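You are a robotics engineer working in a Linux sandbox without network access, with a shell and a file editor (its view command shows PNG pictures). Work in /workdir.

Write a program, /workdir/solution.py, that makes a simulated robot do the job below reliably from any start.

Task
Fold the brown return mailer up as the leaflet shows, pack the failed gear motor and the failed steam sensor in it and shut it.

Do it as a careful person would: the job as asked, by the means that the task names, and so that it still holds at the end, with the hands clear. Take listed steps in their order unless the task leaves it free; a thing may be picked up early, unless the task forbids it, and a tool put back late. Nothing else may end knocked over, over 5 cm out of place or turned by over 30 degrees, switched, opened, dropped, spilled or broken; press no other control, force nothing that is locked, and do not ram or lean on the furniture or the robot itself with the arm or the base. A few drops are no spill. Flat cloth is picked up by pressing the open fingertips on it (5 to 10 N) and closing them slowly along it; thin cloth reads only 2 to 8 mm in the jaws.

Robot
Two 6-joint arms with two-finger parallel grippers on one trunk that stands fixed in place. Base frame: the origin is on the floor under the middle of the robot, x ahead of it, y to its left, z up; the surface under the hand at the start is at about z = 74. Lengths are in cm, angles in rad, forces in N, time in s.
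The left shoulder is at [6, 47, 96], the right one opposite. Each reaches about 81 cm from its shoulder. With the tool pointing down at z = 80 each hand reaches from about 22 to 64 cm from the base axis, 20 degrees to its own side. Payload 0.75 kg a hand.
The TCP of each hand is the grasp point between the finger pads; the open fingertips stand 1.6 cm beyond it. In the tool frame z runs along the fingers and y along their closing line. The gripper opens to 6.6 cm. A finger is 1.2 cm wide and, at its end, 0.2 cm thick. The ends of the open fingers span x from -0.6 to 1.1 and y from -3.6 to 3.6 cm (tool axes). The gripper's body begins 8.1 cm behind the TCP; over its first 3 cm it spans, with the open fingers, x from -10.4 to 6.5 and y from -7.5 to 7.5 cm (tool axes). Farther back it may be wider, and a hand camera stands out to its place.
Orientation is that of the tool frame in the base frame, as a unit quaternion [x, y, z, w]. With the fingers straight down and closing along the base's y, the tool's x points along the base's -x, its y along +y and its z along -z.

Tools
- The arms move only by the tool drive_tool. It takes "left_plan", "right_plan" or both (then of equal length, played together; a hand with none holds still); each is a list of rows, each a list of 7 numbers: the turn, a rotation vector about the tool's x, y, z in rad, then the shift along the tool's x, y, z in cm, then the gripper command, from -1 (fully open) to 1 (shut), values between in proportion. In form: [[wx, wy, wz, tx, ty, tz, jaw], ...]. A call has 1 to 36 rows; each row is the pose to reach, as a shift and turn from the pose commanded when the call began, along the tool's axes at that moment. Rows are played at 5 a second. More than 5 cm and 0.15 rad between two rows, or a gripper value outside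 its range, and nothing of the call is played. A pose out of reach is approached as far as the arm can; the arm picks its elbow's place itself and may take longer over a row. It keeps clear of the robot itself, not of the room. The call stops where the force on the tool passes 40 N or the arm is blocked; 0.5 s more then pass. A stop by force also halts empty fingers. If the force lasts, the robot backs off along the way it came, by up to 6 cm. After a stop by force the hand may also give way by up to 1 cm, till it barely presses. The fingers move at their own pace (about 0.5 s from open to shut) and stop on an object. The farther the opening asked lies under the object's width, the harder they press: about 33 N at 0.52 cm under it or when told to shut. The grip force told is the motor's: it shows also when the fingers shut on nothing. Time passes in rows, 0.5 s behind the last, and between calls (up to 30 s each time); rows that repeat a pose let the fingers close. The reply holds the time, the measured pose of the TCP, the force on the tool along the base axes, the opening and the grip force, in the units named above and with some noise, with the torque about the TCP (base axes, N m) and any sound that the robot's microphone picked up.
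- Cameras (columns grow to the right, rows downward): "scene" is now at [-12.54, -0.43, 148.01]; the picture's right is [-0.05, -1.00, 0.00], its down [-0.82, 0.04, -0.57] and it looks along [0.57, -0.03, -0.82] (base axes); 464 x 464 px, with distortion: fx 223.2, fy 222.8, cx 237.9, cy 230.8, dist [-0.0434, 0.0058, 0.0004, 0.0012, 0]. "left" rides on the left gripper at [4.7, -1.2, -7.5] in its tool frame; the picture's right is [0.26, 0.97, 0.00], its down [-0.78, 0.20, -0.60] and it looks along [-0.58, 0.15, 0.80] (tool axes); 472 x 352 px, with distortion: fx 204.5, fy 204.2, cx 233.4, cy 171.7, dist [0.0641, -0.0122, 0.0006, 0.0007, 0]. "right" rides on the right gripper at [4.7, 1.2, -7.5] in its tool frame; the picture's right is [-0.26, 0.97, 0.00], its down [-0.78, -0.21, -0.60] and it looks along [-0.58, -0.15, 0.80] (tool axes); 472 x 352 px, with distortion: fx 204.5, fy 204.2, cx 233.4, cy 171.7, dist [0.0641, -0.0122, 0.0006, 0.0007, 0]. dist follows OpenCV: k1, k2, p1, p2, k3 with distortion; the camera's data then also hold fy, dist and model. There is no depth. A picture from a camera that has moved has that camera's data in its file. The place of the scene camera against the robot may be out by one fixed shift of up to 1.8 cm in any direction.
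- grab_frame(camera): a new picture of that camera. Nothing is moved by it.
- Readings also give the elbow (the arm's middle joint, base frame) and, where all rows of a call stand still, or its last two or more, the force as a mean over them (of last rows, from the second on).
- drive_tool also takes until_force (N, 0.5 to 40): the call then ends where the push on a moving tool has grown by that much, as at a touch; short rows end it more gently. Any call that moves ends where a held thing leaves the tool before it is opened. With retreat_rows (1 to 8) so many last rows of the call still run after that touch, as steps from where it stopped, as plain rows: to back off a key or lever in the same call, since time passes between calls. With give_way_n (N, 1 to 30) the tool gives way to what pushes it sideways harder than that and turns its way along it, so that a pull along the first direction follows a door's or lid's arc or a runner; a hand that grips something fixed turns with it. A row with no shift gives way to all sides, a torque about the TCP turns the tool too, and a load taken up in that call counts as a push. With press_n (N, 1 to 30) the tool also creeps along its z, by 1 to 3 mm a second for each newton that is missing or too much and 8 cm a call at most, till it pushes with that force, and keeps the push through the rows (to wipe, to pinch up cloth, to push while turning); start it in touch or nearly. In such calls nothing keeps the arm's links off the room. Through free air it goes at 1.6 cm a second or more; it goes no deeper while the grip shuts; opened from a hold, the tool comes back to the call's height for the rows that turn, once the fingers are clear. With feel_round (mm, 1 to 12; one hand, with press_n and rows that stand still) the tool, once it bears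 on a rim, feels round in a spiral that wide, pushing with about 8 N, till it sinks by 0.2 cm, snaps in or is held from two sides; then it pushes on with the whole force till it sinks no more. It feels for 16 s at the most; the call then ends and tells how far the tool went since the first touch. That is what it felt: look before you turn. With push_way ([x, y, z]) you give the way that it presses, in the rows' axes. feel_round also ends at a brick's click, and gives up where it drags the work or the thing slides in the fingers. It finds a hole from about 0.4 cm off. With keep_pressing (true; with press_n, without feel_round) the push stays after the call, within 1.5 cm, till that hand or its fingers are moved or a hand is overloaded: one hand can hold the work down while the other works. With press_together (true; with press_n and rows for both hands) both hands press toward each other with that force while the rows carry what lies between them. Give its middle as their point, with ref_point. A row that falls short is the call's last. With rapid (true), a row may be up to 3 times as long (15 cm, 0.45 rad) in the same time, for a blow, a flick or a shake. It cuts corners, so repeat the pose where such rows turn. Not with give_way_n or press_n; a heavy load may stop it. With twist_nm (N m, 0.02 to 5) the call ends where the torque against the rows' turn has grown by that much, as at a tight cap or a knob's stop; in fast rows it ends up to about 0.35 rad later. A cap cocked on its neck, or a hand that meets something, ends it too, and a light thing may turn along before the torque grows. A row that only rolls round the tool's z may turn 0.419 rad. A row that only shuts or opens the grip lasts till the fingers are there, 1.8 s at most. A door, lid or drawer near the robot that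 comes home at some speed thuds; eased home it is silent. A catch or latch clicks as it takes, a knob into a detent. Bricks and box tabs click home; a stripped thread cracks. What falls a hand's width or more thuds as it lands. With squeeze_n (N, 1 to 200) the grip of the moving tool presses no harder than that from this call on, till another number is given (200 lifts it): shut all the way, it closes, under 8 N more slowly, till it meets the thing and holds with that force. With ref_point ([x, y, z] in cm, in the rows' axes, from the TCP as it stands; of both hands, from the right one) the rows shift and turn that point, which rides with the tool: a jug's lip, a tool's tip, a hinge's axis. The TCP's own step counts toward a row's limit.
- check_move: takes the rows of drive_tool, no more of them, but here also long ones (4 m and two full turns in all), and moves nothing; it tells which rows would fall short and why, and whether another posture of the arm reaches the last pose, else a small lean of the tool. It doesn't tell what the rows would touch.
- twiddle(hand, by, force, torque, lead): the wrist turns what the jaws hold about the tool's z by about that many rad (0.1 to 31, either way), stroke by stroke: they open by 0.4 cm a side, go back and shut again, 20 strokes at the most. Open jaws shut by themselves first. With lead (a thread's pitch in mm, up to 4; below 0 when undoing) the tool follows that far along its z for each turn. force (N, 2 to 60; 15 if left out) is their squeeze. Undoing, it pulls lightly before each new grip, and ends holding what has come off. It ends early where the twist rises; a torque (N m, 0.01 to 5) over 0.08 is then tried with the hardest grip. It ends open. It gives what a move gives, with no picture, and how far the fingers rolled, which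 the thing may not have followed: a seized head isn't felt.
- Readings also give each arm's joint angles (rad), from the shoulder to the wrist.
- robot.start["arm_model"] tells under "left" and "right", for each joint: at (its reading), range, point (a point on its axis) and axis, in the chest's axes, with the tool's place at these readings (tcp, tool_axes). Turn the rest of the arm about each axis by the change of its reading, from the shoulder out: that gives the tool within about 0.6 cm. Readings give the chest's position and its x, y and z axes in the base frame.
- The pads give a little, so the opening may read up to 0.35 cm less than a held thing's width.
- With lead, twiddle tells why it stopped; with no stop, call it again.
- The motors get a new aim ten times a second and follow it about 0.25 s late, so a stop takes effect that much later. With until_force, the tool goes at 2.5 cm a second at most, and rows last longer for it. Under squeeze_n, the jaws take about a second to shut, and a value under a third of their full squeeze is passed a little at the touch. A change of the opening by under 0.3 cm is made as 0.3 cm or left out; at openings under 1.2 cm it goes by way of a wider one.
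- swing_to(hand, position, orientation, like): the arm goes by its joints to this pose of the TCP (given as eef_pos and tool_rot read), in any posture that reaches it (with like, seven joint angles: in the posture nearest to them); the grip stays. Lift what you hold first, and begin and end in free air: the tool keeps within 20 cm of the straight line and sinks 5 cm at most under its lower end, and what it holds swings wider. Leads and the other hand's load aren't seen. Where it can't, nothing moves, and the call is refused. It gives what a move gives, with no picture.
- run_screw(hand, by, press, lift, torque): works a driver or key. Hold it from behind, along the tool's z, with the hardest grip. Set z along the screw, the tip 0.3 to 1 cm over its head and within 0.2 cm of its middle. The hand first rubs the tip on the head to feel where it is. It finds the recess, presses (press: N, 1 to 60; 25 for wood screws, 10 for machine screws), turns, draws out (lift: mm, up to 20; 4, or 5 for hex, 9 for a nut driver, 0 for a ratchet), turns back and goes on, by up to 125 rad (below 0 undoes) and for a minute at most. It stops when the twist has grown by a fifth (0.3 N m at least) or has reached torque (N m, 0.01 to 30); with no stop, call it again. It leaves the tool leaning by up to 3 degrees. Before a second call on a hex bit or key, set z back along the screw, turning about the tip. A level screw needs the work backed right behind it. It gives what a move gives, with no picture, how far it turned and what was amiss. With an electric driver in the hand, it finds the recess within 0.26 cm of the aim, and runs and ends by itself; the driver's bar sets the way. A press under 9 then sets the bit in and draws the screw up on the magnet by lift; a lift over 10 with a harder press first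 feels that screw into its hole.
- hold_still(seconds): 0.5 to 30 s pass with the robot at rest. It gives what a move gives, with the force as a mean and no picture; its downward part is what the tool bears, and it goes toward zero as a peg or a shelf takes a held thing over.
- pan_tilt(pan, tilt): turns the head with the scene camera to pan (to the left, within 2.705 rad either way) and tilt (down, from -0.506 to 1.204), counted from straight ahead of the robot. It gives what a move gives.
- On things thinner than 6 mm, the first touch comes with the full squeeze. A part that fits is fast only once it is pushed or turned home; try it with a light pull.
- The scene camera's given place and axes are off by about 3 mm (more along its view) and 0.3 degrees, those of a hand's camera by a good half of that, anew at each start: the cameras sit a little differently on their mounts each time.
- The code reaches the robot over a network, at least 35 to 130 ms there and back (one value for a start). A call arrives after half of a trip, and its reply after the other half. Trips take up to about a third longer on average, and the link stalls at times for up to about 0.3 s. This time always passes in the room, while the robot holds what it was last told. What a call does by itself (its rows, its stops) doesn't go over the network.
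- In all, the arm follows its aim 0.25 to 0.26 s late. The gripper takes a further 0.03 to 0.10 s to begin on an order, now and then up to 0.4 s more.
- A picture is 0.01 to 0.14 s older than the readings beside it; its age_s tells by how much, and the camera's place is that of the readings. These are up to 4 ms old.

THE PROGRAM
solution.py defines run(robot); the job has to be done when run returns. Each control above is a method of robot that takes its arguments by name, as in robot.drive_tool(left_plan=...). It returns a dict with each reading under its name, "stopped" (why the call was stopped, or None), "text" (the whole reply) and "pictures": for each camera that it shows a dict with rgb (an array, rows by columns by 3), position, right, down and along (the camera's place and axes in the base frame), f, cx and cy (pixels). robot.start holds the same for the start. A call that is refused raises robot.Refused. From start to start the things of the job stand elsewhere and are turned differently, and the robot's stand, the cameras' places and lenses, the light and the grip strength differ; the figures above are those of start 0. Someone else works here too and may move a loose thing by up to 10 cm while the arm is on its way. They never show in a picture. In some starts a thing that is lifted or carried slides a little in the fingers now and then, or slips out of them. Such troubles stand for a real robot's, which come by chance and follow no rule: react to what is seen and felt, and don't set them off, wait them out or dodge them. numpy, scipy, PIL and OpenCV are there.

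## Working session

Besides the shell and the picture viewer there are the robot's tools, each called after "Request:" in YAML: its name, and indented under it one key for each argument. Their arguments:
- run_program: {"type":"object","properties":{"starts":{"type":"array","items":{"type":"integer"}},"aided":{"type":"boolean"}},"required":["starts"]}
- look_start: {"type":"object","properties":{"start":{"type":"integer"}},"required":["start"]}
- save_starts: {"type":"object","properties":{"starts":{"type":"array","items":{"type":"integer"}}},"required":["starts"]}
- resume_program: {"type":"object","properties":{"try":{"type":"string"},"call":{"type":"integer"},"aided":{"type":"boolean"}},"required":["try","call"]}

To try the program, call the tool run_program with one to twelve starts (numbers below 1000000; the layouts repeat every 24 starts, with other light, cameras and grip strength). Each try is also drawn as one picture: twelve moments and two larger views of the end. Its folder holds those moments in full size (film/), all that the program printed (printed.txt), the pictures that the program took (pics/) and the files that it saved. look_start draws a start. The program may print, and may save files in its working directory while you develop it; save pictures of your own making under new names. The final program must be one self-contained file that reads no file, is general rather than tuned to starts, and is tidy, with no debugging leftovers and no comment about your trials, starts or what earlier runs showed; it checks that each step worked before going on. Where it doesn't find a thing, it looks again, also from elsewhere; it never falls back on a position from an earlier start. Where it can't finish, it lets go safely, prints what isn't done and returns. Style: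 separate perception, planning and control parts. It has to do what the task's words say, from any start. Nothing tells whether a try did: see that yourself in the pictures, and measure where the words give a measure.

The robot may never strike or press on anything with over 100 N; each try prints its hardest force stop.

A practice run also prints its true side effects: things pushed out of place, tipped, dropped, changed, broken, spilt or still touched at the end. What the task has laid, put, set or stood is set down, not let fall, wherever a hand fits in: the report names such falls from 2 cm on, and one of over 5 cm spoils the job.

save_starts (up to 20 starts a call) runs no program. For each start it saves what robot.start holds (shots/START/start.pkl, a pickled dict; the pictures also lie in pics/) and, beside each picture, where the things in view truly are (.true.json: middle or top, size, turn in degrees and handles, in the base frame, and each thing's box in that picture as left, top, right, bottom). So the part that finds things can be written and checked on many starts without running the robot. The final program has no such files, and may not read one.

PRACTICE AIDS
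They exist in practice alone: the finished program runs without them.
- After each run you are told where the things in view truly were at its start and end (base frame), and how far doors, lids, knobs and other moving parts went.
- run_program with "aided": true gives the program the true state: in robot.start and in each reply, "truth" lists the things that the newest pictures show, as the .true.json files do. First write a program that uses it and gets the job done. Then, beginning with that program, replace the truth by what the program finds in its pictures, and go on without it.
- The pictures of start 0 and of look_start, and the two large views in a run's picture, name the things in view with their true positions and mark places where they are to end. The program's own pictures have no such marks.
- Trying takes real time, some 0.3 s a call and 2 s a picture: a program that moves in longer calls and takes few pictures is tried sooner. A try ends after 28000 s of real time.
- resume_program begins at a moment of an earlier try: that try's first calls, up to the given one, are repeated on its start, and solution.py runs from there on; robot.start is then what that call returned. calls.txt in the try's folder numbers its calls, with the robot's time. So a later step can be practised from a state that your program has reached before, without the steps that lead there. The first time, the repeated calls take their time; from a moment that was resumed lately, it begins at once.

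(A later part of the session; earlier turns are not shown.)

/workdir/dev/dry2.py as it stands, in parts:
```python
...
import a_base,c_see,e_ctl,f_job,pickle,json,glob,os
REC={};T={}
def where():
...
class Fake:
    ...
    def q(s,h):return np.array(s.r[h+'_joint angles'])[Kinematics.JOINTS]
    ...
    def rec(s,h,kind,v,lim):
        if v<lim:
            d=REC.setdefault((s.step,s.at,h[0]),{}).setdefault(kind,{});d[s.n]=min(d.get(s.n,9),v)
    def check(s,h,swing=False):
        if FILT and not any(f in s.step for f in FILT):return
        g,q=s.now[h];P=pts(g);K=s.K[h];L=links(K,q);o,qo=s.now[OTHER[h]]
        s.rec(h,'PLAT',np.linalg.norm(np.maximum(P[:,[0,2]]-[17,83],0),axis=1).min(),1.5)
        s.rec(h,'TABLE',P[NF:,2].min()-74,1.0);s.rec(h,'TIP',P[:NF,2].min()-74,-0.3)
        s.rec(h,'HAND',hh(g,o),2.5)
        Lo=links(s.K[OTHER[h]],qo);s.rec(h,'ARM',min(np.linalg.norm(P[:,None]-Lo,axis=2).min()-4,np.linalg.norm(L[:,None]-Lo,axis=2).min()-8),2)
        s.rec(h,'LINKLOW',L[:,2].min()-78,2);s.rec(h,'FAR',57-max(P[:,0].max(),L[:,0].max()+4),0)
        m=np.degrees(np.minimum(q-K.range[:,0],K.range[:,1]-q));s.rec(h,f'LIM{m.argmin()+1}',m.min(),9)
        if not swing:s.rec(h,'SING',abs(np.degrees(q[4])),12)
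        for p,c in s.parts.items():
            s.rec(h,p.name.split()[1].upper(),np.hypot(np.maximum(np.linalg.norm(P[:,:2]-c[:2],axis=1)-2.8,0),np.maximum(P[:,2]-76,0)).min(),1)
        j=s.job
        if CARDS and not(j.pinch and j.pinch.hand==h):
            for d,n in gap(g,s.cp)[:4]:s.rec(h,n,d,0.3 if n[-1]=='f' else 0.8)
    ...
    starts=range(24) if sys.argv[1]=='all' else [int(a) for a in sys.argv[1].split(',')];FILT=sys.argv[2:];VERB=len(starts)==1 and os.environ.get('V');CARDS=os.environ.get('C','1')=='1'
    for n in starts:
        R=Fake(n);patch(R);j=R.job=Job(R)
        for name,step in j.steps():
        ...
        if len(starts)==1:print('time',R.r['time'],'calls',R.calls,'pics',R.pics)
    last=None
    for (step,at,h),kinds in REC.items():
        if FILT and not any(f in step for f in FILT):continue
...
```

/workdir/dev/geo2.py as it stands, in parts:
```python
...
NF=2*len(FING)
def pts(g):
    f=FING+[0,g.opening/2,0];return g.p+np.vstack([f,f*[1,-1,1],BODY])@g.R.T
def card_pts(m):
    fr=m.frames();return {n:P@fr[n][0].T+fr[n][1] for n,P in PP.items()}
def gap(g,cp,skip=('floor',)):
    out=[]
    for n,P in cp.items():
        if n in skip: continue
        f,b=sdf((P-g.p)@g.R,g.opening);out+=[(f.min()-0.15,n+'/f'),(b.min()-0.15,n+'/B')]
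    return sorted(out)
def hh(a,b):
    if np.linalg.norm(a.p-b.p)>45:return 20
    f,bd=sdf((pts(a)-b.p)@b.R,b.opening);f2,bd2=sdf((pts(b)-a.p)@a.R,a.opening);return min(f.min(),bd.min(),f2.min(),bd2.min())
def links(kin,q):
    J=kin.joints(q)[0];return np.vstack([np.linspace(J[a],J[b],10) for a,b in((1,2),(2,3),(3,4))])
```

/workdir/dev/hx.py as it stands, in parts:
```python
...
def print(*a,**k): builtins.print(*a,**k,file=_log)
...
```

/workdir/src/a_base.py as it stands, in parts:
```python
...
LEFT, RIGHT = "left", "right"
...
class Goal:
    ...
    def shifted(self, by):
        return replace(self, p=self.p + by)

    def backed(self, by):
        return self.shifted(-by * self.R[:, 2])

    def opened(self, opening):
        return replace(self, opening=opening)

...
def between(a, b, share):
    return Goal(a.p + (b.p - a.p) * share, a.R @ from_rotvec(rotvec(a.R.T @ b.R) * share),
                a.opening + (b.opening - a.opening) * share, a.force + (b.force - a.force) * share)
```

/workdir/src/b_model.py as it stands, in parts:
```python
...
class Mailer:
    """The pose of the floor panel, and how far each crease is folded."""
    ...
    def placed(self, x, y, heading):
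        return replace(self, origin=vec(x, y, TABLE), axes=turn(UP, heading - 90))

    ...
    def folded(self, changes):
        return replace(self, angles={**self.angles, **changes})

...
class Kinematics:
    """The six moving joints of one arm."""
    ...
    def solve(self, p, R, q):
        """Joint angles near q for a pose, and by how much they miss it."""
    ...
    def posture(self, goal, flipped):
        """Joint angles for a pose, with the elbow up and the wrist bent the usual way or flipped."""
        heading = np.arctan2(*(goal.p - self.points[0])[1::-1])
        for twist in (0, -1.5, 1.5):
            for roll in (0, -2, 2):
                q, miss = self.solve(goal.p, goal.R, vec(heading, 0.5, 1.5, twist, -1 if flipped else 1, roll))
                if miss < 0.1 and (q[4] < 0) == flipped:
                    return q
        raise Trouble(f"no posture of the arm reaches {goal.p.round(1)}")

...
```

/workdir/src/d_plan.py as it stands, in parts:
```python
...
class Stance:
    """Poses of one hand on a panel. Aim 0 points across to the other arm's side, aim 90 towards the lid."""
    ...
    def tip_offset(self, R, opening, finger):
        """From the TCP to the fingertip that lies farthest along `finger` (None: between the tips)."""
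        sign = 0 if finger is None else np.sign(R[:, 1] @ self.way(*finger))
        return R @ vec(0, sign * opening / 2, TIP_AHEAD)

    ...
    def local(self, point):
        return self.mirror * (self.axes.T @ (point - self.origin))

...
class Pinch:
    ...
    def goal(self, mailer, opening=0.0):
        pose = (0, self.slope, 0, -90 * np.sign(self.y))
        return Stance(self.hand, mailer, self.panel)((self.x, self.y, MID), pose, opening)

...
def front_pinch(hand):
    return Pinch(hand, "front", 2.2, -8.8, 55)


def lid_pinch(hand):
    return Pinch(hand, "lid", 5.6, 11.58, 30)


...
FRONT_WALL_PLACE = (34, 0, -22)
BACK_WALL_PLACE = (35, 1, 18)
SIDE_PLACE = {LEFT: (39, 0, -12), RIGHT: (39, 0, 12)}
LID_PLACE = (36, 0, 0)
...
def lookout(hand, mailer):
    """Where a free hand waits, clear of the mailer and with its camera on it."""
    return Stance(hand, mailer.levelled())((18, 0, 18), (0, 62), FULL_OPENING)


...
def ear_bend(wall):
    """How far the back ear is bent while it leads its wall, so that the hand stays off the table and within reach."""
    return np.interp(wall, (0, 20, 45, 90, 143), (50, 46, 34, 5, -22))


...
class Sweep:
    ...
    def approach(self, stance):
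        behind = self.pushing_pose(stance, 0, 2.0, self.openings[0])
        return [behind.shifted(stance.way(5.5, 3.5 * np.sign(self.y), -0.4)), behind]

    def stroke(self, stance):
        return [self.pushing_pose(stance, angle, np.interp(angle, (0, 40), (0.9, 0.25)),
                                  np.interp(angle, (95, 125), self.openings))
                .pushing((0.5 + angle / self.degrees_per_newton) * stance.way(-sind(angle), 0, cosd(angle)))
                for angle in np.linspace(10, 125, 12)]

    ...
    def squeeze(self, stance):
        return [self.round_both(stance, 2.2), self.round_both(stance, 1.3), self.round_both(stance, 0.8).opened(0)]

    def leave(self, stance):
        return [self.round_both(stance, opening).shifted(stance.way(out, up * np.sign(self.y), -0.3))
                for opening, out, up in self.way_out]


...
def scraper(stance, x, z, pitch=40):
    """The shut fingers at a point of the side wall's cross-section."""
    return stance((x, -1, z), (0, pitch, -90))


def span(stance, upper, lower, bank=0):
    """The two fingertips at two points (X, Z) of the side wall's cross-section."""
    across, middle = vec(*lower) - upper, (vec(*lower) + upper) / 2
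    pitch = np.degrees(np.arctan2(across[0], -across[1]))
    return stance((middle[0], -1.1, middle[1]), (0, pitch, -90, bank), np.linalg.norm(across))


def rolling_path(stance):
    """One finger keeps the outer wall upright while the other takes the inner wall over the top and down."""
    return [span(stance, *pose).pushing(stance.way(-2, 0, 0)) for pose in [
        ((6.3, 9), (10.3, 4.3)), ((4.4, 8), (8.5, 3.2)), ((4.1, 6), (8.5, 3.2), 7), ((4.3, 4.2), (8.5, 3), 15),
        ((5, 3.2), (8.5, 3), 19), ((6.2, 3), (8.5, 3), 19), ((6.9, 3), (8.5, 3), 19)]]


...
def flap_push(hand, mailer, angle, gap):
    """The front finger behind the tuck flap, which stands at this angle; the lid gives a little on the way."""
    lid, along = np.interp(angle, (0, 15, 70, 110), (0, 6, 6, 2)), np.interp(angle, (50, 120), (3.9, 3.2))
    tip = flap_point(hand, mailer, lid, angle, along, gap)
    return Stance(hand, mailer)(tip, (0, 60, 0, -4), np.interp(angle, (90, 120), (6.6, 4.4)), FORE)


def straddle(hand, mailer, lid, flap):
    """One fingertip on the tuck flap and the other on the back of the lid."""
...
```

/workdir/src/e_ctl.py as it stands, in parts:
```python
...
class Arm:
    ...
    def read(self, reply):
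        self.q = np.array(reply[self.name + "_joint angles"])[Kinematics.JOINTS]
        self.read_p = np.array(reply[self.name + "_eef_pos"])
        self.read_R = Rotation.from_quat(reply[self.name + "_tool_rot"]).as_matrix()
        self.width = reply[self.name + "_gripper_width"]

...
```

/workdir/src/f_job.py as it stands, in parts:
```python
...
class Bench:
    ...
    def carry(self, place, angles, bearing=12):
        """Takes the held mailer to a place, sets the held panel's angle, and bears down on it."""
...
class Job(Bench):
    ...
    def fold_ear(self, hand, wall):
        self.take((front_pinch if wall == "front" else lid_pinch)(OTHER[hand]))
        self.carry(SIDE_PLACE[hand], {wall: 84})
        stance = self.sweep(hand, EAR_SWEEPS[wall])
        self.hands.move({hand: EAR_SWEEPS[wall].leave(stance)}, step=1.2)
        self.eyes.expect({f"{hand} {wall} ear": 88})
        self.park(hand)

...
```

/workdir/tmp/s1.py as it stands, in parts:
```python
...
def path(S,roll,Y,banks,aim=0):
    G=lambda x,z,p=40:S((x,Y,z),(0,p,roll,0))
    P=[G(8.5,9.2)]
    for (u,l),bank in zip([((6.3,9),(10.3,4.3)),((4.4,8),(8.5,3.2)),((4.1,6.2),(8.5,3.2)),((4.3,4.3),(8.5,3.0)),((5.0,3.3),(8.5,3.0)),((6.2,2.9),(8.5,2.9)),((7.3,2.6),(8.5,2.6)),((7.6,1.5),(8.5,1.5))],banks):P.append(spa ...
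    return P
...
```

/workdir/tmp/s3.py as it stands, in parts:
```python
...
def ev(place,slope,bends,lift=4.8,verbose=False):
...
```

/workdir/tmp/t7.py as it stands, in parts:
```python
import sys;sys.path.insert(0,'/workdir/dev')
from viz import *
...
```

View /workdir/tmp/a.png

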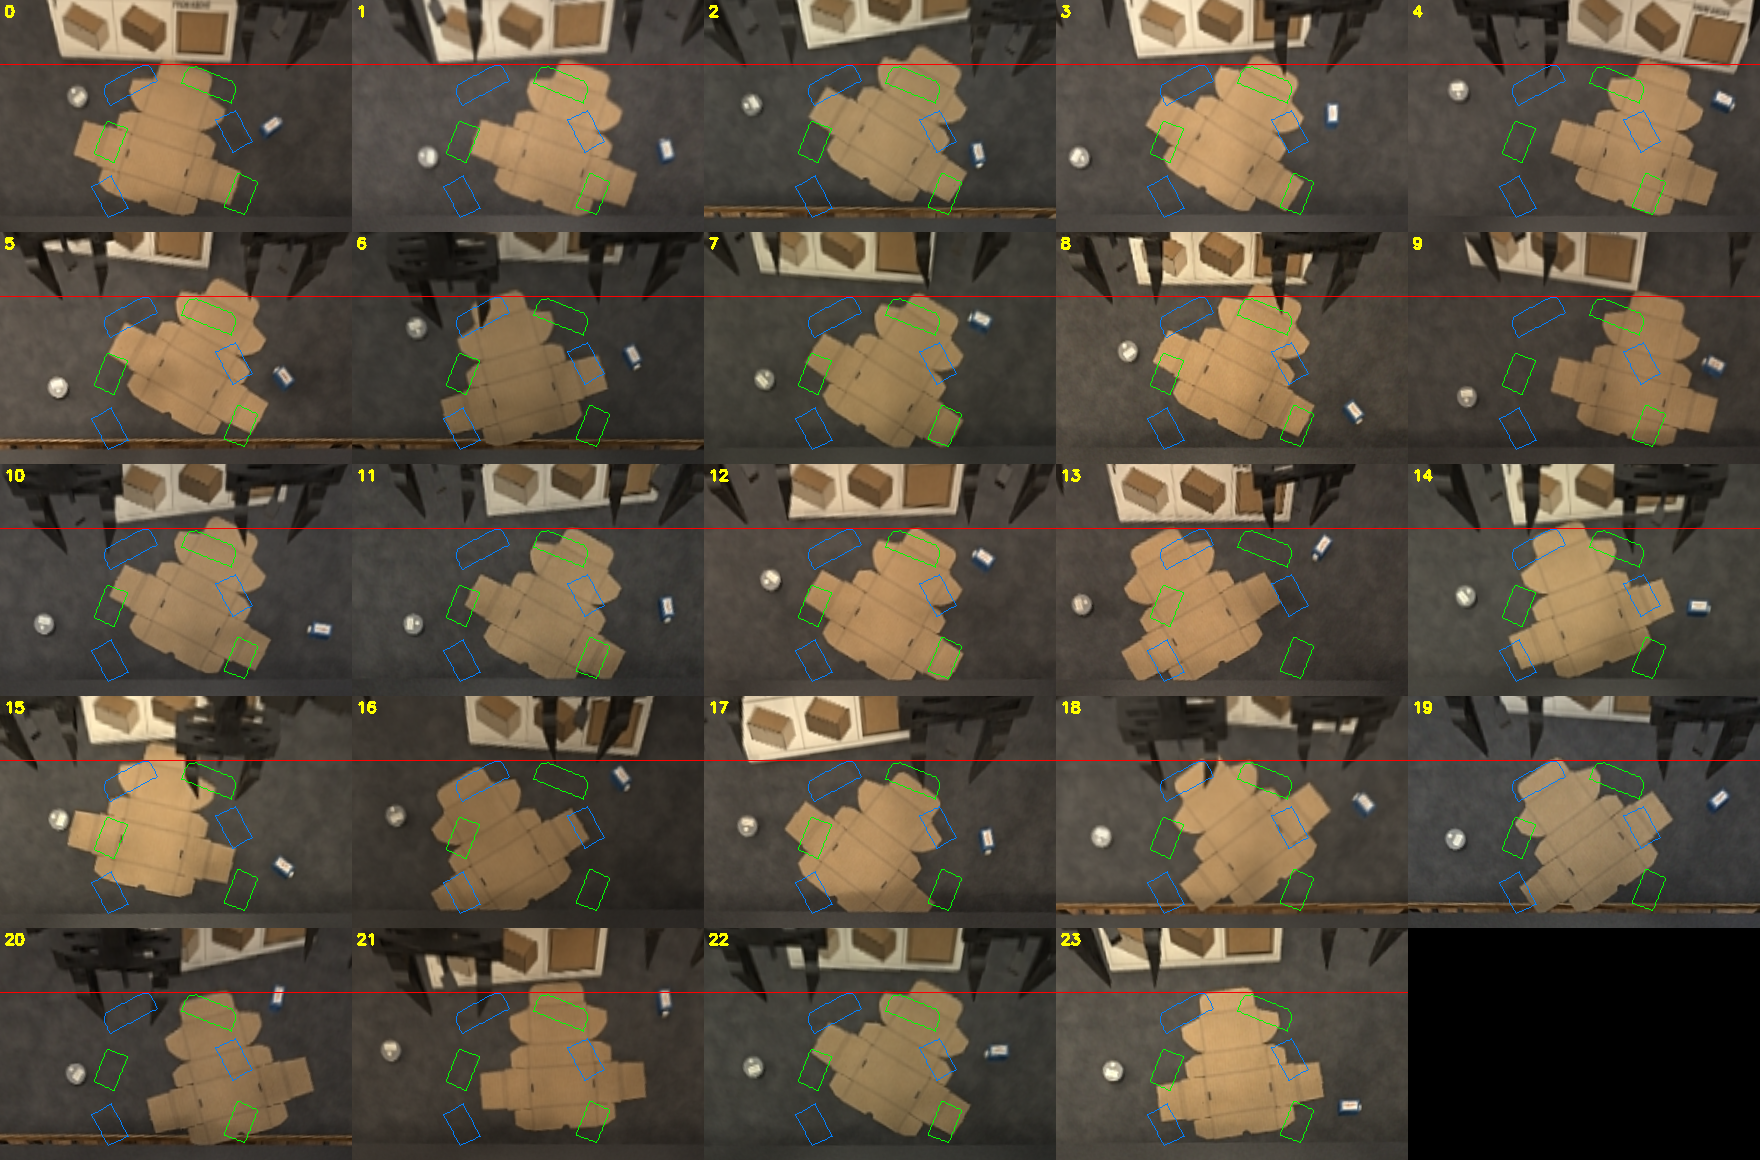

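```bash
cd /workdir; cat > tmp/s4.py <<'E'
from s3 import *
for pl in((35,1,26),(35,3,26),(35,-1,26)):
  for sl in(26,30):
    for B in((45,41,31,5,-22),(45,41,31,6,-16),(45,41,31,4,-28)):print(pl,sl,B,ev(pl,sl,B))
ev((35,1,26),30,(45,41,31,5,-22),verbose=True)
E
cd tmp; python s4.py
```

```text
[[-175. -104.    2. -175. -105. -175.]
 [ 175.   70.  178.  175.  126.  175.]]
(35, 1, 26) 26 (45, 41, 31, 5, -22) [11.75 30.34  0.48  3.56  9.   52.54  9.04  6.43]
(35, 1, 26) 26 (45, 41, 31, 6, -16) [11.75 30.34 -0.52  2.2   9.   52.54  8.26  6.43]
(35, 1, 26) 26 (45, 41, 31, 4, -28) [11.75 30.34  1.44  4.19  9.   52.54  9.22  6.43]
(35, 1, 26) 30 (45, 41, 31, 5, -22) [10.04 28.57  0.81  3.47  9.   53.33 10.27  6.43]
(35, 1, 26) 30 (45, 41, 31, 6, -16) [10.04 28.57 -0.17  2.26  9.   53.33  8.89  6.43]
(35, 1, 26) 30 (45, 41, 31, 4, -28) [10.04 28.57  1.46  3.99  9.   53.33 10.51  6.43]
(35, 3, 26) 26 (45, 41, 31, 5, -22) [13.55 32.06  0.48  3.56  9.   52.54  9.04  6.43]
(35, 3, 26) 26 (45, 41, 31, 6, -16) [13.55 32.06 -0.52  2.2   9.   52.54  8.26  6.43]
(35, 3, 26) 26 (45, 41, 31, 4, -28) [13.55 32.06  1.44  4.19  9.   52.54  9.22  6.43]
(35, 3, 26) 30 (45, 41, 31, 5, -22) [11.8  30.54  0.81  3.47  9.   53.33 10.27  6.43]
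(35, 3, 26) 30 (45, 41, 31, 6, -16) [11.8  30.54 -0.17  2.26  9.   53.33  8.89  6.43]
(35, 3, 26) 30 (45, 41, 31, 4, -28) [11.8  30.54  1.46  3.99  9.   53.33 10.51  6.43]
(35, -1, 26) 26 (45, 41, 31, 5, -22) [ 9.79 28.58  0.48  3.56  9.   52.54  9.04  6.43]
(35, -1, 26) 26 (45, 41, 31, 6, -16) [ 9.79 28.58 -0.52  2.2   9.   52.54  8.26  6.43]
(35, -1, 26) 26 (45, 41, 31, 4, -28) [ 9.79 28.58  1.44  4.19  9.   52.54  9.22  6.43]
(35, -1, 26) 30 (45, 41, 31, 5, -22) [ 8.13 26.53  0.81  3.47  9.   53.33 10.27  6.43]
(35, -1, 26) 30 (45, 41, 31, 6, -16) [ 8.13 26.53 -0.17  2.26  9.   53.33  8.89  6.43]
(35, -1, 26) 30 (45, 41, 31, 4, -28) [ 8.13 26.53  1.46  3.99  9.   53.33 10.51  6.43]
[  18.   39.  113. -106.  -62.  156.] [18.66 62.33  1.76 14.83 12.8  50.48 10.81 10.33] 29.99282340999136
[  24.   44.  101. -105.  -61.  165.] [10.04 61.01  1.46 17.66  9.22 53.33 10.51 10.33] 26.335791334133212
[ 28.  37. 110. -99. -45. 150.] [25.32 45.19  2.94 15.77 10.61 51.03 13.16  9.59] 24.234334540200216
[ 33.  32. 118. -80. -32. 121.] [37.49 32.21  3.43 13.69 10.68 47.9  13.88  7.61] 13.131599781714872
[ 39.  31. 125. -47. -29.  79.] [39.14 28.57  3.22 11.16 10.19 44.96 13.31  6.43] 13.942533247203787
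[ 42.  31. 129. -28. -35.  47.] [38.72 35.45  3.32 10.08 10.01 42.01 12.26  6.43] 12.789603395814805
[ 44.  32. 132. -20. -43.  24.] [37.54 42.59  2.53  7.41  9.   39.39 11.23  9.  ] 20.502905156730268
[ 45.  33. 133. -16. -47.   4.] [36.51 47.04  2.42  6.13  9.   38.77 10.54  9.  ] 20.966850973344577
[ 48.  34. 134. -11. -48. -21.] [36.16 48.18  1.95  5.14  9.   37.37 10.27  9.  ] 20.43835072306181
[ 52.  34. 134.  -4. -46. -40.] [36.37 46.24  1.97  4.17  9.   36.55 10.39  9.  ] 20.172486843786217
[ 57.  34. 133.  10. -43. -67.] [36.25 43.13  0.81  3.47  9.   34.57 10.42  9.  ] 19.619733890273455
```

```bash
cd /workdir; sed -i 's/BACK_WALL_PLACE = (35, 1, 18)/BACK_WALL_PLACE = (35, 3, 26)/; s/(50, 46, 34, 5, -22)/(44, 40, 31, 4, -26)/' src/d_plan.py; time V=1 python dev/dry2.py 23
```

```text
find the mailer 19 s 9 calls 16 pics
fold the front wall up 60 s 26 calls 11 pics
   swing fold_back_wall:233 left [ 48. -12. 134.  14.  32. -26.] [  13.   26.  120. -111.  -65.  161.]
   swing withdraw:96<release:83 left [ 33.   5. 154. -35. -44.  19.] [ 48. -12. 134.  14.  32. -25.]
fold the back wall up 51 s 20 calls 7 pics
fold the left front ear in 21 s 11 calls 5 pics
fold the left back ear in 23 s 13 calls 5 pics
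fold the right front ear in 25 s 15 calls 5 pics
fold the right back ear in 23 s 13 calls 5 pics
roll the right side wall in 34 s 21 calls 5 pics
roll the left side wall in 47 s 30 calls 8 pics
set the box straight 9 s 8 calls 0 pics
   swing pick:359<pack:377 left [ 32.   6. 112.  31.  50. -76.] [  32.    5.  119.  -10.   45. -141.]
   swing pack:392 left [  45.    8.  115.  -13.   49. -127.] [ 32.   6. 112.  31.  50. -76.]
pack the gear motor 22 s 12 calls 5 pics
   swing pick:359<pack:377 right [ 32.   6. 112.  31.  50. -76.] [ 44.   5. 118. -11.  67. -42.]
   swing pack:392 right [  45.    8.  115.  -13.   49. -127.] [ 32.   6. 112.  31.  50. -76.]
pack the steam sensor 24 s 12 calls 5 pics
fold the wings 34 s 16 calls 7 pics
shut the lid 29 s 16 calls 7 pics
time 422.60000000000025 calls 222 pics 91
== fold the front wall up
   lift_front_edge:135<fold_front_wall:201 r front/f 0.1
   lift_front_edge:136<fold_front_wall:201 r front/f 0.1
   lift_front_edge:142<fold_front_wall:201 r front/f -0.1
   lift_front_edge:144<fold_front_wall:201 r front/f 0.1
   lift_front_edge:146<fold_front_wall:201 r front/f 0.1
   scoop_front_wall:170<fold_front_wall:205 r front/f 0.3
   scoop_front_wall:171<fold_front_wall:205 r front/f 0.3
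== fold the back wall up
   fold_back_wall:237 l MOTOR 0.0; left back ear/f -0.5
   close_on:40<fold_back_wall:239 l MOTOR 0.3; left back ear/f -0.0; back/f 0.0
   fold_back_wall:244 l MOTOR 0.3; left back ear/f -0.5; back/f 0.0; left inner/B 0.7
   fold_back_wall:248 l left back ear/f -0.6; back/f -0.0
   release:82<fold_back_wall:249 r front/f -0.5
   release:82<fold_back_wall:253 l left back ear/f -0.1; back/f 0.0
== fold the left front ear in
   close_on:40<take:51 r front/f -0.1
   carry:62<fold_ear:270 r SING 9.0
   carry:65<fold_ear:270 r SING 9.0
   bear:69<carry:66 r SING 9.0
   sweep:264<fold_ear:271 l left front ear/f -0.3; front/f -0.3
== fold the left back ear in
   release:82<take:47 r SING 9.0; front/f -0.2
   withdraw:90<release:83 r SING 9.0
   withdraw:94<release:83 r SING 9.0
   take:50<fold_ear:269 r right wing/B 0.3
   close_on:40<take:51 r lid/f -0.1; back/f -0.1; right wing/f -0.1; right wing/B 0.3
   sweep:263<fold_ear:271 l FAR -5.4
   sweep:264<fold_ear:271 l FAR -3.0; left back ear/f -0.3; back/f -0.3; lid/f -0.2; left wing/f -0.2
   fold_ear:272 l left wing/B 0.2
== fold the right front ear in
   release:82<take:47 r lid/f -0.2; right wing/f -0.2; back/f -0.1; right wing/B 0.3
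   withdraw:90<release:83 r right wing/B 0.3
   close_on:40<take:51 l front/f -0.1
   carry:62<fold_ear:270 l SING 9.0
   carry:65<fold_ear:270 l SING 9.0
   bear:69<carry:66 l SING 9.0
   sweep:264<fold_ear:271 r right front ear/f -0.3; front/f -0.3
== fold the right back ear in
   release:82<take:47 l SING 9.0; front/f -0.2
   withdraw:90<release:83 l SING 9.0
   withdraw:94<release:83 l SING 9.0
   take:50<fold_ear:269 l left wing/B 0.3
   close_on:40<take:51 l lid/f -0.1; back/f -0.1; left wing/f -0.1; left wing/B 0.3
   sweep:263<fold_ear:271 r FAR -5.4
   sweep:264<fold_ear:271 r FAR -3.0; right back ear/f -0.3; back/f -0.3; lid/f -0.2; right wing/f -0.2
   fold_ear:272 r right wing/B 0.2
== roll the right side wall in
   roll_side_wall:330 r right inner/f -0.7; right outer/f -0.3; right front ear/f 0.1; right inner/B -0.8; right top/f -0.3
   seat_tab:307<roll_side_wall:331 r right inner/f -1.0; right top/f -0.8; right outer/f -0.8; right inner/B -0.7
   seat_tab:310<roll_side_wall:331 r right inner/f -1.0; right inner/B -1.2; right top/f -0.8; right outer/f -0.8
   withdraw:90<roll_side_wall:332 r right inner/B -1.2; right inner/f 0.0
   withdraw:94<roll_side_wall:332 r right inner/f -0.4; right top/f 0.1; right outer/f 0.1
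== roll the left side wall in
   release:82<take:47 l lid/f -0.1; back/f -0.1; left wing/f -0.1; left wing/B 0.3
   withdraw:90<release:83 l left wing/B 0.3
   take:49<roll_side_wall:319 r FAR -1.4
   take:50<roll_side_wall:319 r right top/f 0.2; right inner/f 0.2; right wing/B 0.3
   close_on:40<take:51 r lid/f -0.1; back/f -0.1; right wing/f -0.1; right top/f 0.1
   raise_side_wall:283<roll_side_wall:324 l MOTOR 0.5
   raise_side_wall:284<roll_side_wall:324 l MOTOR 0.6
   roll_side_wall:330 l left inner/f -0.7; left outer/f -0.3; left front ear/f 0.1; left inner/B -0.8; left top/f -0.3
   seat_tab:307<roll_side_wall:331 l left inner/f -1.0; left top/f -0.8; left outer/f -0.8; left inner/B -0.7
   seat_tab:310<roll_side_wall:331 l left inner/f -1.0; left inner/B -1.2; left top/f -0.8; left outer/f -0.8
   withdraw:90<roll_side_wall:332 l left inner/B -1.2; left inner/f 0.0
   withdraw:94<roll_side_wall:332 l left inner/f -0.4; left top/f 0.1; left outer/f 0.1
== set the box straight
   release:82<set_for_packing:342 r lid/f -0.1; back/f -0.1; right wing/f -0.1; right top/f 0.1
   withdraw:90<release:83 r right top/f 0.1; right inner/f 0.1; right wing/B 0.3
== pack the gear motor
   pack:384 l flap/B 0.7
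   pack:386 l flap/B 0.8; lid/B 0.7
   pack:387 l lid/B 0.6
   pack:390 l left top/f 0.0; left inner/f 0.0
   pack:391 l lid/B 0.7; flap/B 0.7
== pack the steam sensor
   pack:384 r flap/B 0.7
   pack:386 r flap/B 0.8; lid/B 0.7
   pack:387 r lid/B 0.6
   pack:390 r right inner/f -0.0; right top/f -0.0
   pack:391 r lid/B 0.7; flap/B 0.7
== fold the wings
   take:50<hold_by_wing:399 l left top/f 0.1; left inner/f 0.1; left wing/B 0.3
   close_on:40<take:51 l lid/f -0.1; back/f -0.1; left wing/f -0.1; left top/f 0.1
   sweep:264<hold_by_wing:401 r right wing/f -0.4; lid/f -0.3
   hold_by_wing:404<fold_wings:409 r lid/f -0.3; right wing/f -0.2
   release:82<hold_by_wing:405 l lid/f -0.1; back/f -0.1; left wing/f -0.1; left top/f 0.1
   withdraw:90<release:83 l left top/f 0.1; left inner/f 0.1; left wing/B 0.3
   sweep:264<fold_wings:410 l left wing/f -0.4; lid/f -0.3
== shut the lid
   shut_lid:426 l flap/f -0.4; flap/B 0.6
   shut_lid:430 l flap/B 0.0; lid/f -0.3
   release:78<shut_lid:432 r lid/f -0.3; right wing/f -0.2
   release:79<shut_lid:432 r flap/f 0.2
   shut_lid:437 l lid/f -0.8; flap/f -0.8; SING 9.0; front/f -0.2
   shut_lid:440 l SING 8.5; front/f -0.1; JUMP -1.0; flap/f -0.1
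   shut_lid:441 l SING 9.0; flap/f -1.1; left wing/f -0.3; flap/B -0.9; left wing/B -0.4
   shut_lid:442 l flap/f -1.3; flap/B -0.6; left wing/f -0.4; left wing/B -0.2
   park:33<shut_lid:443 l flap/f -0.6; left wing/f -0.4
real	0m13.548s
user	0m13.198s
sys	0m0.543s
```

```bash
cd /workdir; python - <<'E'
p='src/b_model.py';s=open(p).read()
s=s.replace("heading = np.arctan2(*(goal.p - self.points[0])[1::-1])","heading = np.arctan2(*(goal.p - self.points[0])[1::-1]) * self.axes[0, 2]")
open(p,'w').write(s)
p='src/d_plan.py';s=open(p).read()
s=s.replace("SIDE_PLACE = {","EAR_PLACE = {LEFT: (36, 0, 0), RIGHT: (36, 0, 0)}\nSIDE_PLACE = {")
open(p,'w').write(s)
p='src/f_job.py';s=open(p).read()
s=s.replace("self.carry(SIDE_PLACE[hand], {wall: 84})","self.carry(EAR_PLACE[hand], {wall: 84})")
open(p,'w').write(s)
p='dev/dry2.py';s=open(p).read()
s=s.replace("m.min(),9)","m.min(),14)").replace("np.degrees(q[4])),12)","np.degrees(q[4])),18)").replace("axis=1).min(),1.5)","axis=1).min(),3)").replace("'FAR',57-max(P[:,0].max(),L[:,0].max()+4),0)","'FAR',60-max((P[:,0]-0.15*(P[:,2]-74)).max(),(L[:,0]-0.15*(L[:,2]-74)).max()+4),3)")
s=s.replace("    for n in starts:\n","    if os.environ.get('X'):exec(os.environ['X'],f_job.__dict__)\n    for n in starts:\n")
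s=s.replace("        j=s.job\n","        j=s.job;LOW.setdefault(s.step,[]).append(P[P[:,2]<76.4,:2])\n").replace("REC={};T={}","REC={};LOW={}")
s=s.replace("    last=None\n","    last=None;pickle.dump({k:np.unique(np.vstack(v).round(),axis=0) for k,v in LOW.items()},open('/workdir/tmp/low.pkl','wb'))\n")
s=s.replace("    for (step,at,h),kinds in REC.items():","""    if os.environ.get('S'):
        R2={}
        for (step,at,h),kinds in REC.items():
            for k,d in kinds.items():
                e=R2.setdefault((step,'',h),{}).setdefault(k,{})
                for n,v in d.items():e[n]=min(e.get(n,99),v)
        REC=R2
    for (step,at,h),kinds in REC.items():""").replace("d.get(s.n,9)","d.get(s.n,99)")
open(p,'w').write(s)
E
for pl in "36,0,0" "36,0,-12" "36,0,12" "34,0,-20" "36,0,20" "36,6,0" "36,-6,0"; do echo $pl; S=1 C=0 X="x,y,h=$pl;EAR_PLACE.update(left=(x,y,h),right=(x,-y,-h))" python dev/dry2.py 23 "left front ear" "left back ear" | grep -v time; done
```

```text
36,0,0
23 TROUBLE fold the left front ear in the left hand cannot reach [26.2 16.  80.3] ['fold_ear:271', 'sweep:263']
== fold the left front ear in
    r SING 16.7
36,0,-12
== fold the left front ear in
    r SING 7.3
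    l LIM6 7.8
== fold the left back ear in
    r SING 7.3
    l FAR 2.1
36,0,12
23 TROUBLE fold the left front ear in the left hand cannot reach [22.4 15.4 81.5] ['fold_ear:271', 'sweep:263']
34,0,-20
== fold the left front ear in
    r SING 4.5; PLAT 1.0; JUMP -18.9
    l LIM6 11.8
== fold the left back ear in
    r PLAT 1.0; SING 4.5; JUMP 3.8
    l FAR 1.0; LIM2 10.7
36,0,20
23 TROUBLE fold the left front ear in the left hand cannot reach [22.  14.1 83.4] ['fold_ear:271', 'sweep:263']
36,6,0
23 TROUBLE fold the left front ear in the left hand cannot reach [25.9 23.9 81.5] ['fold_ear:271', 'sweep:263']
== fold the left front ear in
    c MOTOR 0.2
36,-6,0
== fold the left front ear in
    c SENSOR -0.0
    l PLAT 1.1; LIM6 2.6
== fold the left back ear in
    c SENSOR -0.0
```

```bash
cd /workdir; cat > dev/ev.py <<'E'
from geo2 import *
import pickle
st=pickle.load(open('/workdir/shots/23/start.pkl','rb'));K={h:Kinematics(st['arm_model'][h],vec(0,0,96)) for h in SIDE}
M=Mailer(vec(0,0,0),np.eye(3))
def ev(h,G,other=None,m=None,q=None,verbose=False,skip=()):
    """lim sing table plat far hand card(body)"""
    q=K[h].posture(lookout(h,M.placed(37,0,0)),False) if q is None else q;o=[];cp=card_pts(m) if m else None
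    for g in G:
        q,e=K[h].solve(g.p,g.R,q)
        if e>0.1:q,e=K[h].solve(g.p,g.R,q)
        P=pts(g);L=links(K[h],q);mg=np.degrees(np.minimum(q-K[h].range[:,0],K[h].range[:,1]-q))
        c=min([d for d,n in gap(g,cp,skip) if n[-1]=='B']) if m else 9
        r=[mg.min()-e*5,np.degrees(q[4]),P[NF:,2].min()-74,np.linalg.norm(np.maximum(P[:,[0,2]]-[17,83],0),axis=1).min(),60-max((P[:,0]-0.15*(P[:,2]-74)).max(),(L[:,0]-0.15*(L[:,2]-74)).max()+4),hh(g,other) if other else 20,c];o.append(r)
        if verbose:print(np.degrees(q).round(),np.array(r).round(1))
    return np.min(o,0).round(1)
E
cat > tmp/s5.py <<'E'
import sys;sys.path.insert(0,'/workdir/dev')
from ev import *
print('lim sing table plat far hand card')
for wall in('front','back'):
  for pl in [(x,y,h) for x in(35,37,39) for y in(0,) for h in(-16,-8,0)]:
    m=M.placed(*pl).folded({'front':85,'back':85});S=Stance(LEFT,m,wall);sw=EAR_SWEEPS[wall]
    G=sw.approach(S)+sw.stroke(S)[::3]+sw.squeeze(S)[-1:]+sw.leave(S)
    o=f'{wall} {pl} '
    for p in([replace(front_pinch(RIGHT),slope=s) for s in(55,68)] if wall=='front' else [lid_pinch(RIGHT)]):
        g=p.goal(m);o+=f' | {ev(LEFT,G,g)[:6]} holder {ev(RIGHT,[g.backed(12),g])[[0,1,3,4]]}'
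    print(o)
E
python tmp/s5.py
```

```text
lim sing table plat far hand card
front (35, 0, -16)  | [ 9.8 52.3  1.9  6.  16.4  5.3] holder [39.4  5.1  2.5 26.9] | [ 9.8 52.3  1.9  6.  16.4  5.4] holder [37.2 25.7  3.3 26.5]
front (35, 0, -8)  | [ 2.5 48.2  1.9  3.1 19.7  5.3] holder [39.8 10.4  3.4 26. ] | [ 2.5 48.2  1.9  3.1 19.7  5.4] holder [37.9 25.4  3.9 26. ]
front (35, 0, 0)  | [-6.4 45.2  1.9  0.1 22.   5.3] holder [39.6 16.9  4.6 24.7] | [-6.4 45.2  1.9  0.1 22.   5.4] holder [38.3 26.6  4.8 25. ]
front (37, 0, -16)  | [13.1 52.9  1.9  8.  14.4  5.3] holder [38.2  7.1  4.5 24.9] | [13.1 52.9  1.9  8.  14.4  5.4] holder [35.9 26.9  5.1 24.5]
front (37, 0, -8)  | [ 5.8 48.4  1.9  5.1 17.7  5.3] holder [38.5 12.4  5.4 24. ] | [ 5.8 48.4  1.9  5.1 17.7  5.4] holder [36.5 26.9  5.8 24. ]
front (37, 0, 0)  | [-1.5 44.9  1.9  2.1 20.   5.3] holder [38.2 18.9  6.6 22.7] | [-1.5 44.9  1.9  2.1 20.   5.4] holder [36.8 28.4  6.7 23. ]
front (39, 0, -16)  | [16.4 53.7  1.9 10.  12.4  5.3] holder [37.   9.1  6.4 22.9] | [16.4 53.7  1.9 10.  12.4  5.4] holder [34.4 28.4  7.  22.5]
front (39, 0, -8)  | [ 9.2 48.7  1.9  7.1 15.7  5.3] holder [37.1 14.5  7.4 22. ] | [ 9.2 48.7  1.9  7.1 15.7  5.4] holder [35.  28.6  7.7 22. ]
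front (39, 0, 0)  | [ 2.1 44.7  1.9  4.1 18.   5.3] holder [36.7 21.   8.6 20.7] | [ 2.1 44.7  1.9  4.1 18.   5.4] holder [35.2 30.3  8.6 21. ]
back (35, 0, -16)  | [12.8 59.4  1.9 18.   1.5  7.8] holder [28.9 40.5 11.7 17.1]
back (35, 0, -8)  | [19.2 53.   1.9 16.1  4.8  7.8] holder [33.9 43.9 14.  15. ]
back (35, 0, 0)  | [24.3 47.8  1.9 13.9  8.4  7.8] holder [30.3 48.9 16.  12.9]
back (37, 0, -16)  | [ 9.6 61.1  1.9 20.  -0.5  7.8] holder [32.6 40.2 13.5 15.1]
back (37, 0, -8)  | [16.6 54.1  1.9 18.1  2.8  7.8] holder [32.1 44.2 15.9 13. ]
back (37, 0, 0)  | [22.3 48.4  1.9 15.9  6.4  7.8] holder [28.3 49.7 18.  10.9]
back (39, 0, -16)  | [ 5.8 62.8  1.9 22.  -2.5  7.8] holder [33.5 40.  15.3 13.1]
back (39, 0, -8)  | [13.8 55.4  1.9 20.1  0.8  7.8] holder [30.2 44.7 17.9 11. ]
back (39, 0, 0)  | [20.  49.1  1.9 17.9  4.4  7.8] holder [26.2 50.7 20.   8.9]
```

```bash
cd /workdir; cat > tmp/s6.py <<'E'
import sys;sys.path.insert(0,'/workdir/dev')
from ev import *
m=M.placed(38.8,0.2,10).folded({'front':85,'back':84,'right outer':90,'right top':80,'right inner':100,**{f'{h} {w} ear':89 for h in SIDE for w in('front','back')}})
S=Stance(RIGHT,m);g=span(S,(7.55,2.4),(8.45,2.4),19).opened(2.2).backed(6);pk=S((20,0,16),(20,80),6.6);cp=card_pts(m);hold=lid_pinch(LEFT).goal(m)
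q=K[RIGHT].posture(g,False)
for u in np.linspace(0,1,11):
    x=between(g,pk,u);q,e=K[RIGHT].solve(x.p,x.R,q);print(round(u,1),np.degrees(q).round(),round(e,1),[(round(d,1),n) for d,n in gap(x,cp)[:3]],round(hh(x,hold),1),S.local(x.p-10*x.R[:,0]-12*x.R[:,2]))
E
python tmp/s6.py; sed -n 145,156p runs/072_start23/calls.txt; head -5 runs/072_start23/calls.txt; ls runs/072_start23/film
```

```text
0.0 [ 57.  29.  95. -20.  45.  60.] 0.0 [(np.float64(1.2), 'right top/f'), (np.float64(1.2), 'right inner/f'), (np.float64(1.3), 'right outer/f')] 7.9 [ 8.    1.97 24.19]
0.1 [ 55.  27.  97. -17.  43.  49.] 0.0 [(np.float64(1.9), 'front/f'), (np.float64(1.9), 'right outer/f'), (np.float64(1.9), 'right top/f')] 8.7 [ 8.4   2.47 24.91]
0.2 [ 53.  25.  98. -13.  43.  37.] 0.0 [(np.float64(2.7), 'front/f'), (np.float64(2.7), 'right outer/f'), (np.float64(2.8), 'right top/f')] 9.4 [ 8.79  2.87 25.61]
0.3 [50. 23. 99. -9. 43. 25.] 0.0 [(np.float64(3.6), 'front/f'), (np.float64(3.6), 'right outer/f'), (np.float64(3.7), 'right top/f')] 10.2 [ 9.18  3.16 26.31]
0.4 [ 48.  22. 100.  -6.  44.  13.] 0.0 [(np.float64(4.6), 'front/f'), (np.float64(4.6), 'right outer/f'), (np.float64(4.7), 'right top/f')] 11.2 [ 9.58  3.35 27.01]
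0.5 [ 45.  20. 100.  -2.  45.   1.] 0.0 [(np.float64(5.4), 'right wing/f'), (np.float64(5.6), 'front/f'), (np.float64(5.7), 'right outer/f')] 12.0 [10.01  3.43 27.7 ]
0.6 [ 43.  19.  99.   1.  48. -10.] 0.0 [(np.float64(5.5), 'right wing/f'), (np.float64(6.7), 'right outer/f'), (np.float64(6.7), 'front/f')] 13.0 [10.48  3.43 28.38]
0.7 [ 40.  19.  99.   4.  50. -21.] 0.0 [(np.float64(5.7), 'right wing/f'), (np.float64(7.9), 'right outer/f'), (np.float64(7.9), 'front/f')] 14.2 [11.    3.33 29.07]
0.8 [ 38.  18.  97.   6.  54. -31.] 0.0 [(np.float64(6.1), 'right wing/f'), (np.float64(9.0), 'right outer/f'), (np.float64(9.1), 'front/f')] 15.0 [11.58  3.14 29.75]
0.9 [ 36.  18.  96.   7.  57. -41.] 0.0 [(np.float64(6.6), 'right wing/f'), (np.float64(10.0), 'lid/f'), (np.float64(10.2), 'right outer/f')] 16.2 [12.23  2.89 30.44]
1.0 [ 34.  18.  94.   8.  61. -50.] 0.0 [(np.float64(7.2), 'right wing/f'), (np.float64(10.8), 'lid/f'), (np.float64(11.3), 'right outer/f')] 17.5 [12.97  2.56 31.13]
145 261.3 s drive_tool
146 263.2 s drive_tool
147 265.0 s drive_tool
148 266.7 s drive_tool
149 268.5 s drive_tool
150 269.9 s drive_tool
151 270.9 s drive_tool
152 274.1 s drive_tool
153 275.3 s drive_tool
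154 279.0 s drive_tool
155 281.8 s drive_tool
156 282.6 s drive_tool
1 3.6 s drive_tool
2 4.4 s drive_tool
3 5.2 s drive_tool
4 6.4 s drive_tool
5 8.2 s drive_tool
00_230s.png
01_243s.png
02_256s.png
03_256s.png
04_270s.png
05_285s.png
06_301s.png
07_317s.png
08_334s.png
09_334s.png
10_339s.png
11_339s.png
```

```bash
cd /workdir; cat > tmp/s7.py <<'E'
import sys;sys.path.insert(0,'/workdir/dev')
from ev import *
print('lim sing table plat far hand card')
B={'front':89,'back':89,**{f'{h} {w} ear':89 for h in SIDE for w in('front','back')},**{f'{h} {n}':a for h in SIDE for n,a in(('outer',90),('top',80),('inner',100))}}
for pl in [(x,0,h) for x in(36,39) for h in(-10,0,10,20)]:
    m=M.placed(*pl).folded(B);S=Stance(LEFT,m);wg=WING_SWEEP.squeeze(Stance(RIGHT,m,'lid'))[-1]
    W=lambda h:(lambda s:WING_SWEEP.approach(s)+WING_SWEEP.stroke(s)[::3]+WING_SWEEP.squeeze(s)[-1:]+WING_SWEEP.leave(s))(Stance(h,m,'lid'))
    F=[flap_push(LEFT,m,0,2)]+[flap_push(LEFT,m,a,0.2) for a in(10,40,70,100,120)]
    G=[straddle(LEFT,m,l,f) for l,f in((3,122),(15,122),(30,122),(45,122),(57,120),(65,116),(72,110))]
    y=S.local(G[-1].p+S.tip_offset(G[-1].R,G[-1].opening,AFT))[1:]
    G+=[S((0,y[0],y[1]),(0,60,0,20),6.6,AFT),S((0,y[0],5.7),(0,60,0,5),6.6,AFT)]
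    print(pl,'wingR',ev(RIGHT,W(RIGHT),lid_pinch(LEFT).goal(m))[:6],'wingL',ev(LEFT,W(LEFT),wg)[:6],'flap',ev(LEFT,F,wg)[:6],'shut',ev(LEFT,G)[:5])
    if pl==(36,0,0):ev(LEFT,G,verbose=True);print(y)
for pl in [(x,0,h) for x in(37,39) for h in(-20,-12,-4)]:
    m=M.placed(*pl).folded({'front':85,'back':85});S=Stance(LEFT,m);g=lid_pinch(RIGHT).goal(m)
    A=[scraper(S,*p) for p in((23,12,46),(22,1.4,46),(19,1.3,46),(18.3,2.6,42),(14.8,7.2),(8.5,9.2))];R=rolling_path(S);R.append(R[-1].backed(8).shifted(UP));R.append(R[-1].shifted(S.way(9,0,2)))
    print(pl,'raise',ev(LEFT,A,g)[:6],'roll',ev(LEFT,R,g)[:6],'holder',ev(RIGHT,[g.backed(12),g,g.shifted(3.5*UP)])[:5])
E
python tmp/s7.py
```

```text
lim sing table plat far hand card
(36, 0, -10) wingR [16.4 57.2  6.9 11.  11.2  7.2] wingL [19.5 66.3  6.9 17.   3.1  8.6] flap [13.2 61.8 17.8 20.8  8.2  3.4] shut [ 24.2 -30.1   8.5   6.1  12.8]
(36, 0, 0) wingR [26.1 60.8  6.9 14.3  7.5  7.2] wingL [26.1 60.8  6.9 14.3  7.5  8.6] flap [25.2 53.8 17.8 19.9  9.1  3.4] shut [29.6 10.5  8.5  5.3 13.7]
[ 44.  40.  68.  34.  63. -56.] [29.6 63.3 17.  20.9 13.7 20.   9. ]
[ 48.  33.  81.  29.  47. -58.] [36.9 47.4 17.  17.2 17.1 20.   9. ]
[ 54.  27.  94.  17.  28. -52.] [42.6 27.6 15.5 12.7 20.8 20.   9. ]
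[ 61.  26. 104. -33.  12.  -6.] [43.9 12.  12.7  8.7 24.5 20.   9. ]
[ 63.  28. 107. -70.  11.  30.] [42.4 11.4 10.5  6.8 25.5 20.   9. ]
[ 64.  29. 107. -79.  11.  39.] [41.1 11.1  9.4  6.  25.5 20.   9. ]
[ 64.  30. 108. -86.  11.  47.] [39.9 11.1  8.5  5.3 25.3 20.   9. ]
[ 61.  29. 105.  -6.  10. -29.] [40.9 10.5 10.1  6.  25.1 20.   9. ]
[ 56.  33.  99.  32.  24. -62.] [37.1 23.9  9.4  7.3 22.7 20.   9. ]
[-0.57  8.01]
(36, 0, 10) wingR [19.5 66.3  6.9 17.   3.1  7.2] wingL [16.4 57.2  6.9 11.  11.2  8.6] flap [32.7 46.4 17.8 19.1 10.   3.4] shut [34.2 15.2  8.5  4.4 14.6]
(36, 0, 20) wingR [ 9.7 73.5  6.9 19.8 -0.7  7.2] wingL [ 7.1 55.8  6.9  7.8 15.3  8.6] flap [38.9 40.  17.8 18.3 11.3  3.4] shut [35.6 18.6  8.5  3.7 15.6]
(39, 0, -10) wingR [20.5 56.3  6.9 13.8  8.2  7.2] wingL [15.  67.2  6.9 20.   0.1  8.6] flap [-71.9  92.9  17.8  23.5   5.2   3.4] shut [18.   0.9  8.5  8.7  9.8]
(39, 0, 0) wingR [23.5 60.8  6.9 17.3  4.5  7.2] wingL [23.5 60.8  6.9 17.3  4.5  8.6] flap [16.  58.  17.8 22.4  6.1  3.4] shut [24.5  8.9  8.5  7.9 10.7]
(39, 0, 10) wingR [15.  67.2  6.9 20.   0.1  7.2] wingL [20.5 56.3  6.9 13.8  8.2  8.6] flap [26.7 50.3 17.8 21.5  7.   3.4] shut [29.8 15.4  8.5  7.3 11.6]
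(39, 0, 20) wingR [ 2.7 75.3  6.9 22.8 -3.7  7.2] wingL [10.6 54.   6.9 10.4 12.3  8.6] flap [33.9 43.5 17.8 20.7  8.3  3.4] shut [34.1 20.8  8.5  6.6 12.6]
(37, 0, -20) raise [26.7 56.9  2.5 19.   3.7 10.9] roll [29.1 28.6  5.7 11.9  8.8  5.9] holder [27.7 35.8  5.3 12.1 16.2]
(37, 0, -12) raise [32.  49.   2.5 16.6  7.9 10.9] roll [32.9 25.9  5.7 10.8 11.3  5.9] holder [33.7 40.6  5.3 14.8 14. ]
(37, 0, -4) raise [36.4 42.1  2.5 14.2 12.2 10.9] roll [33.7 24.7  5.7  9.9 13.9  5.9] holder [30.3 46.6  5.3 17.  12. ]
(39, 0, -20) raise [24.3 59.1  2.5 20.9  1.7 10.9] roll [26.8 30.8  5.7 13.9  6.8  5.9] holder [31.5 35.8  5.3 13.8 14.2]
(39, 0, -12) raise [30.  50.7  2.5 18.5  5.9 10.9] roll [30.9 27.9  5.7 12.7  9.3  5.9] holder [31.9 41.1  5.3 16.8 12. ]
(39, 0, -4) raise [34.7 43.5  2.5 16.2 10.2 10.9] roll [32.1 26.3  5.7 11.8 11.9  5.9] holder [28.3 47.5  5.3 19.  10. ]
```

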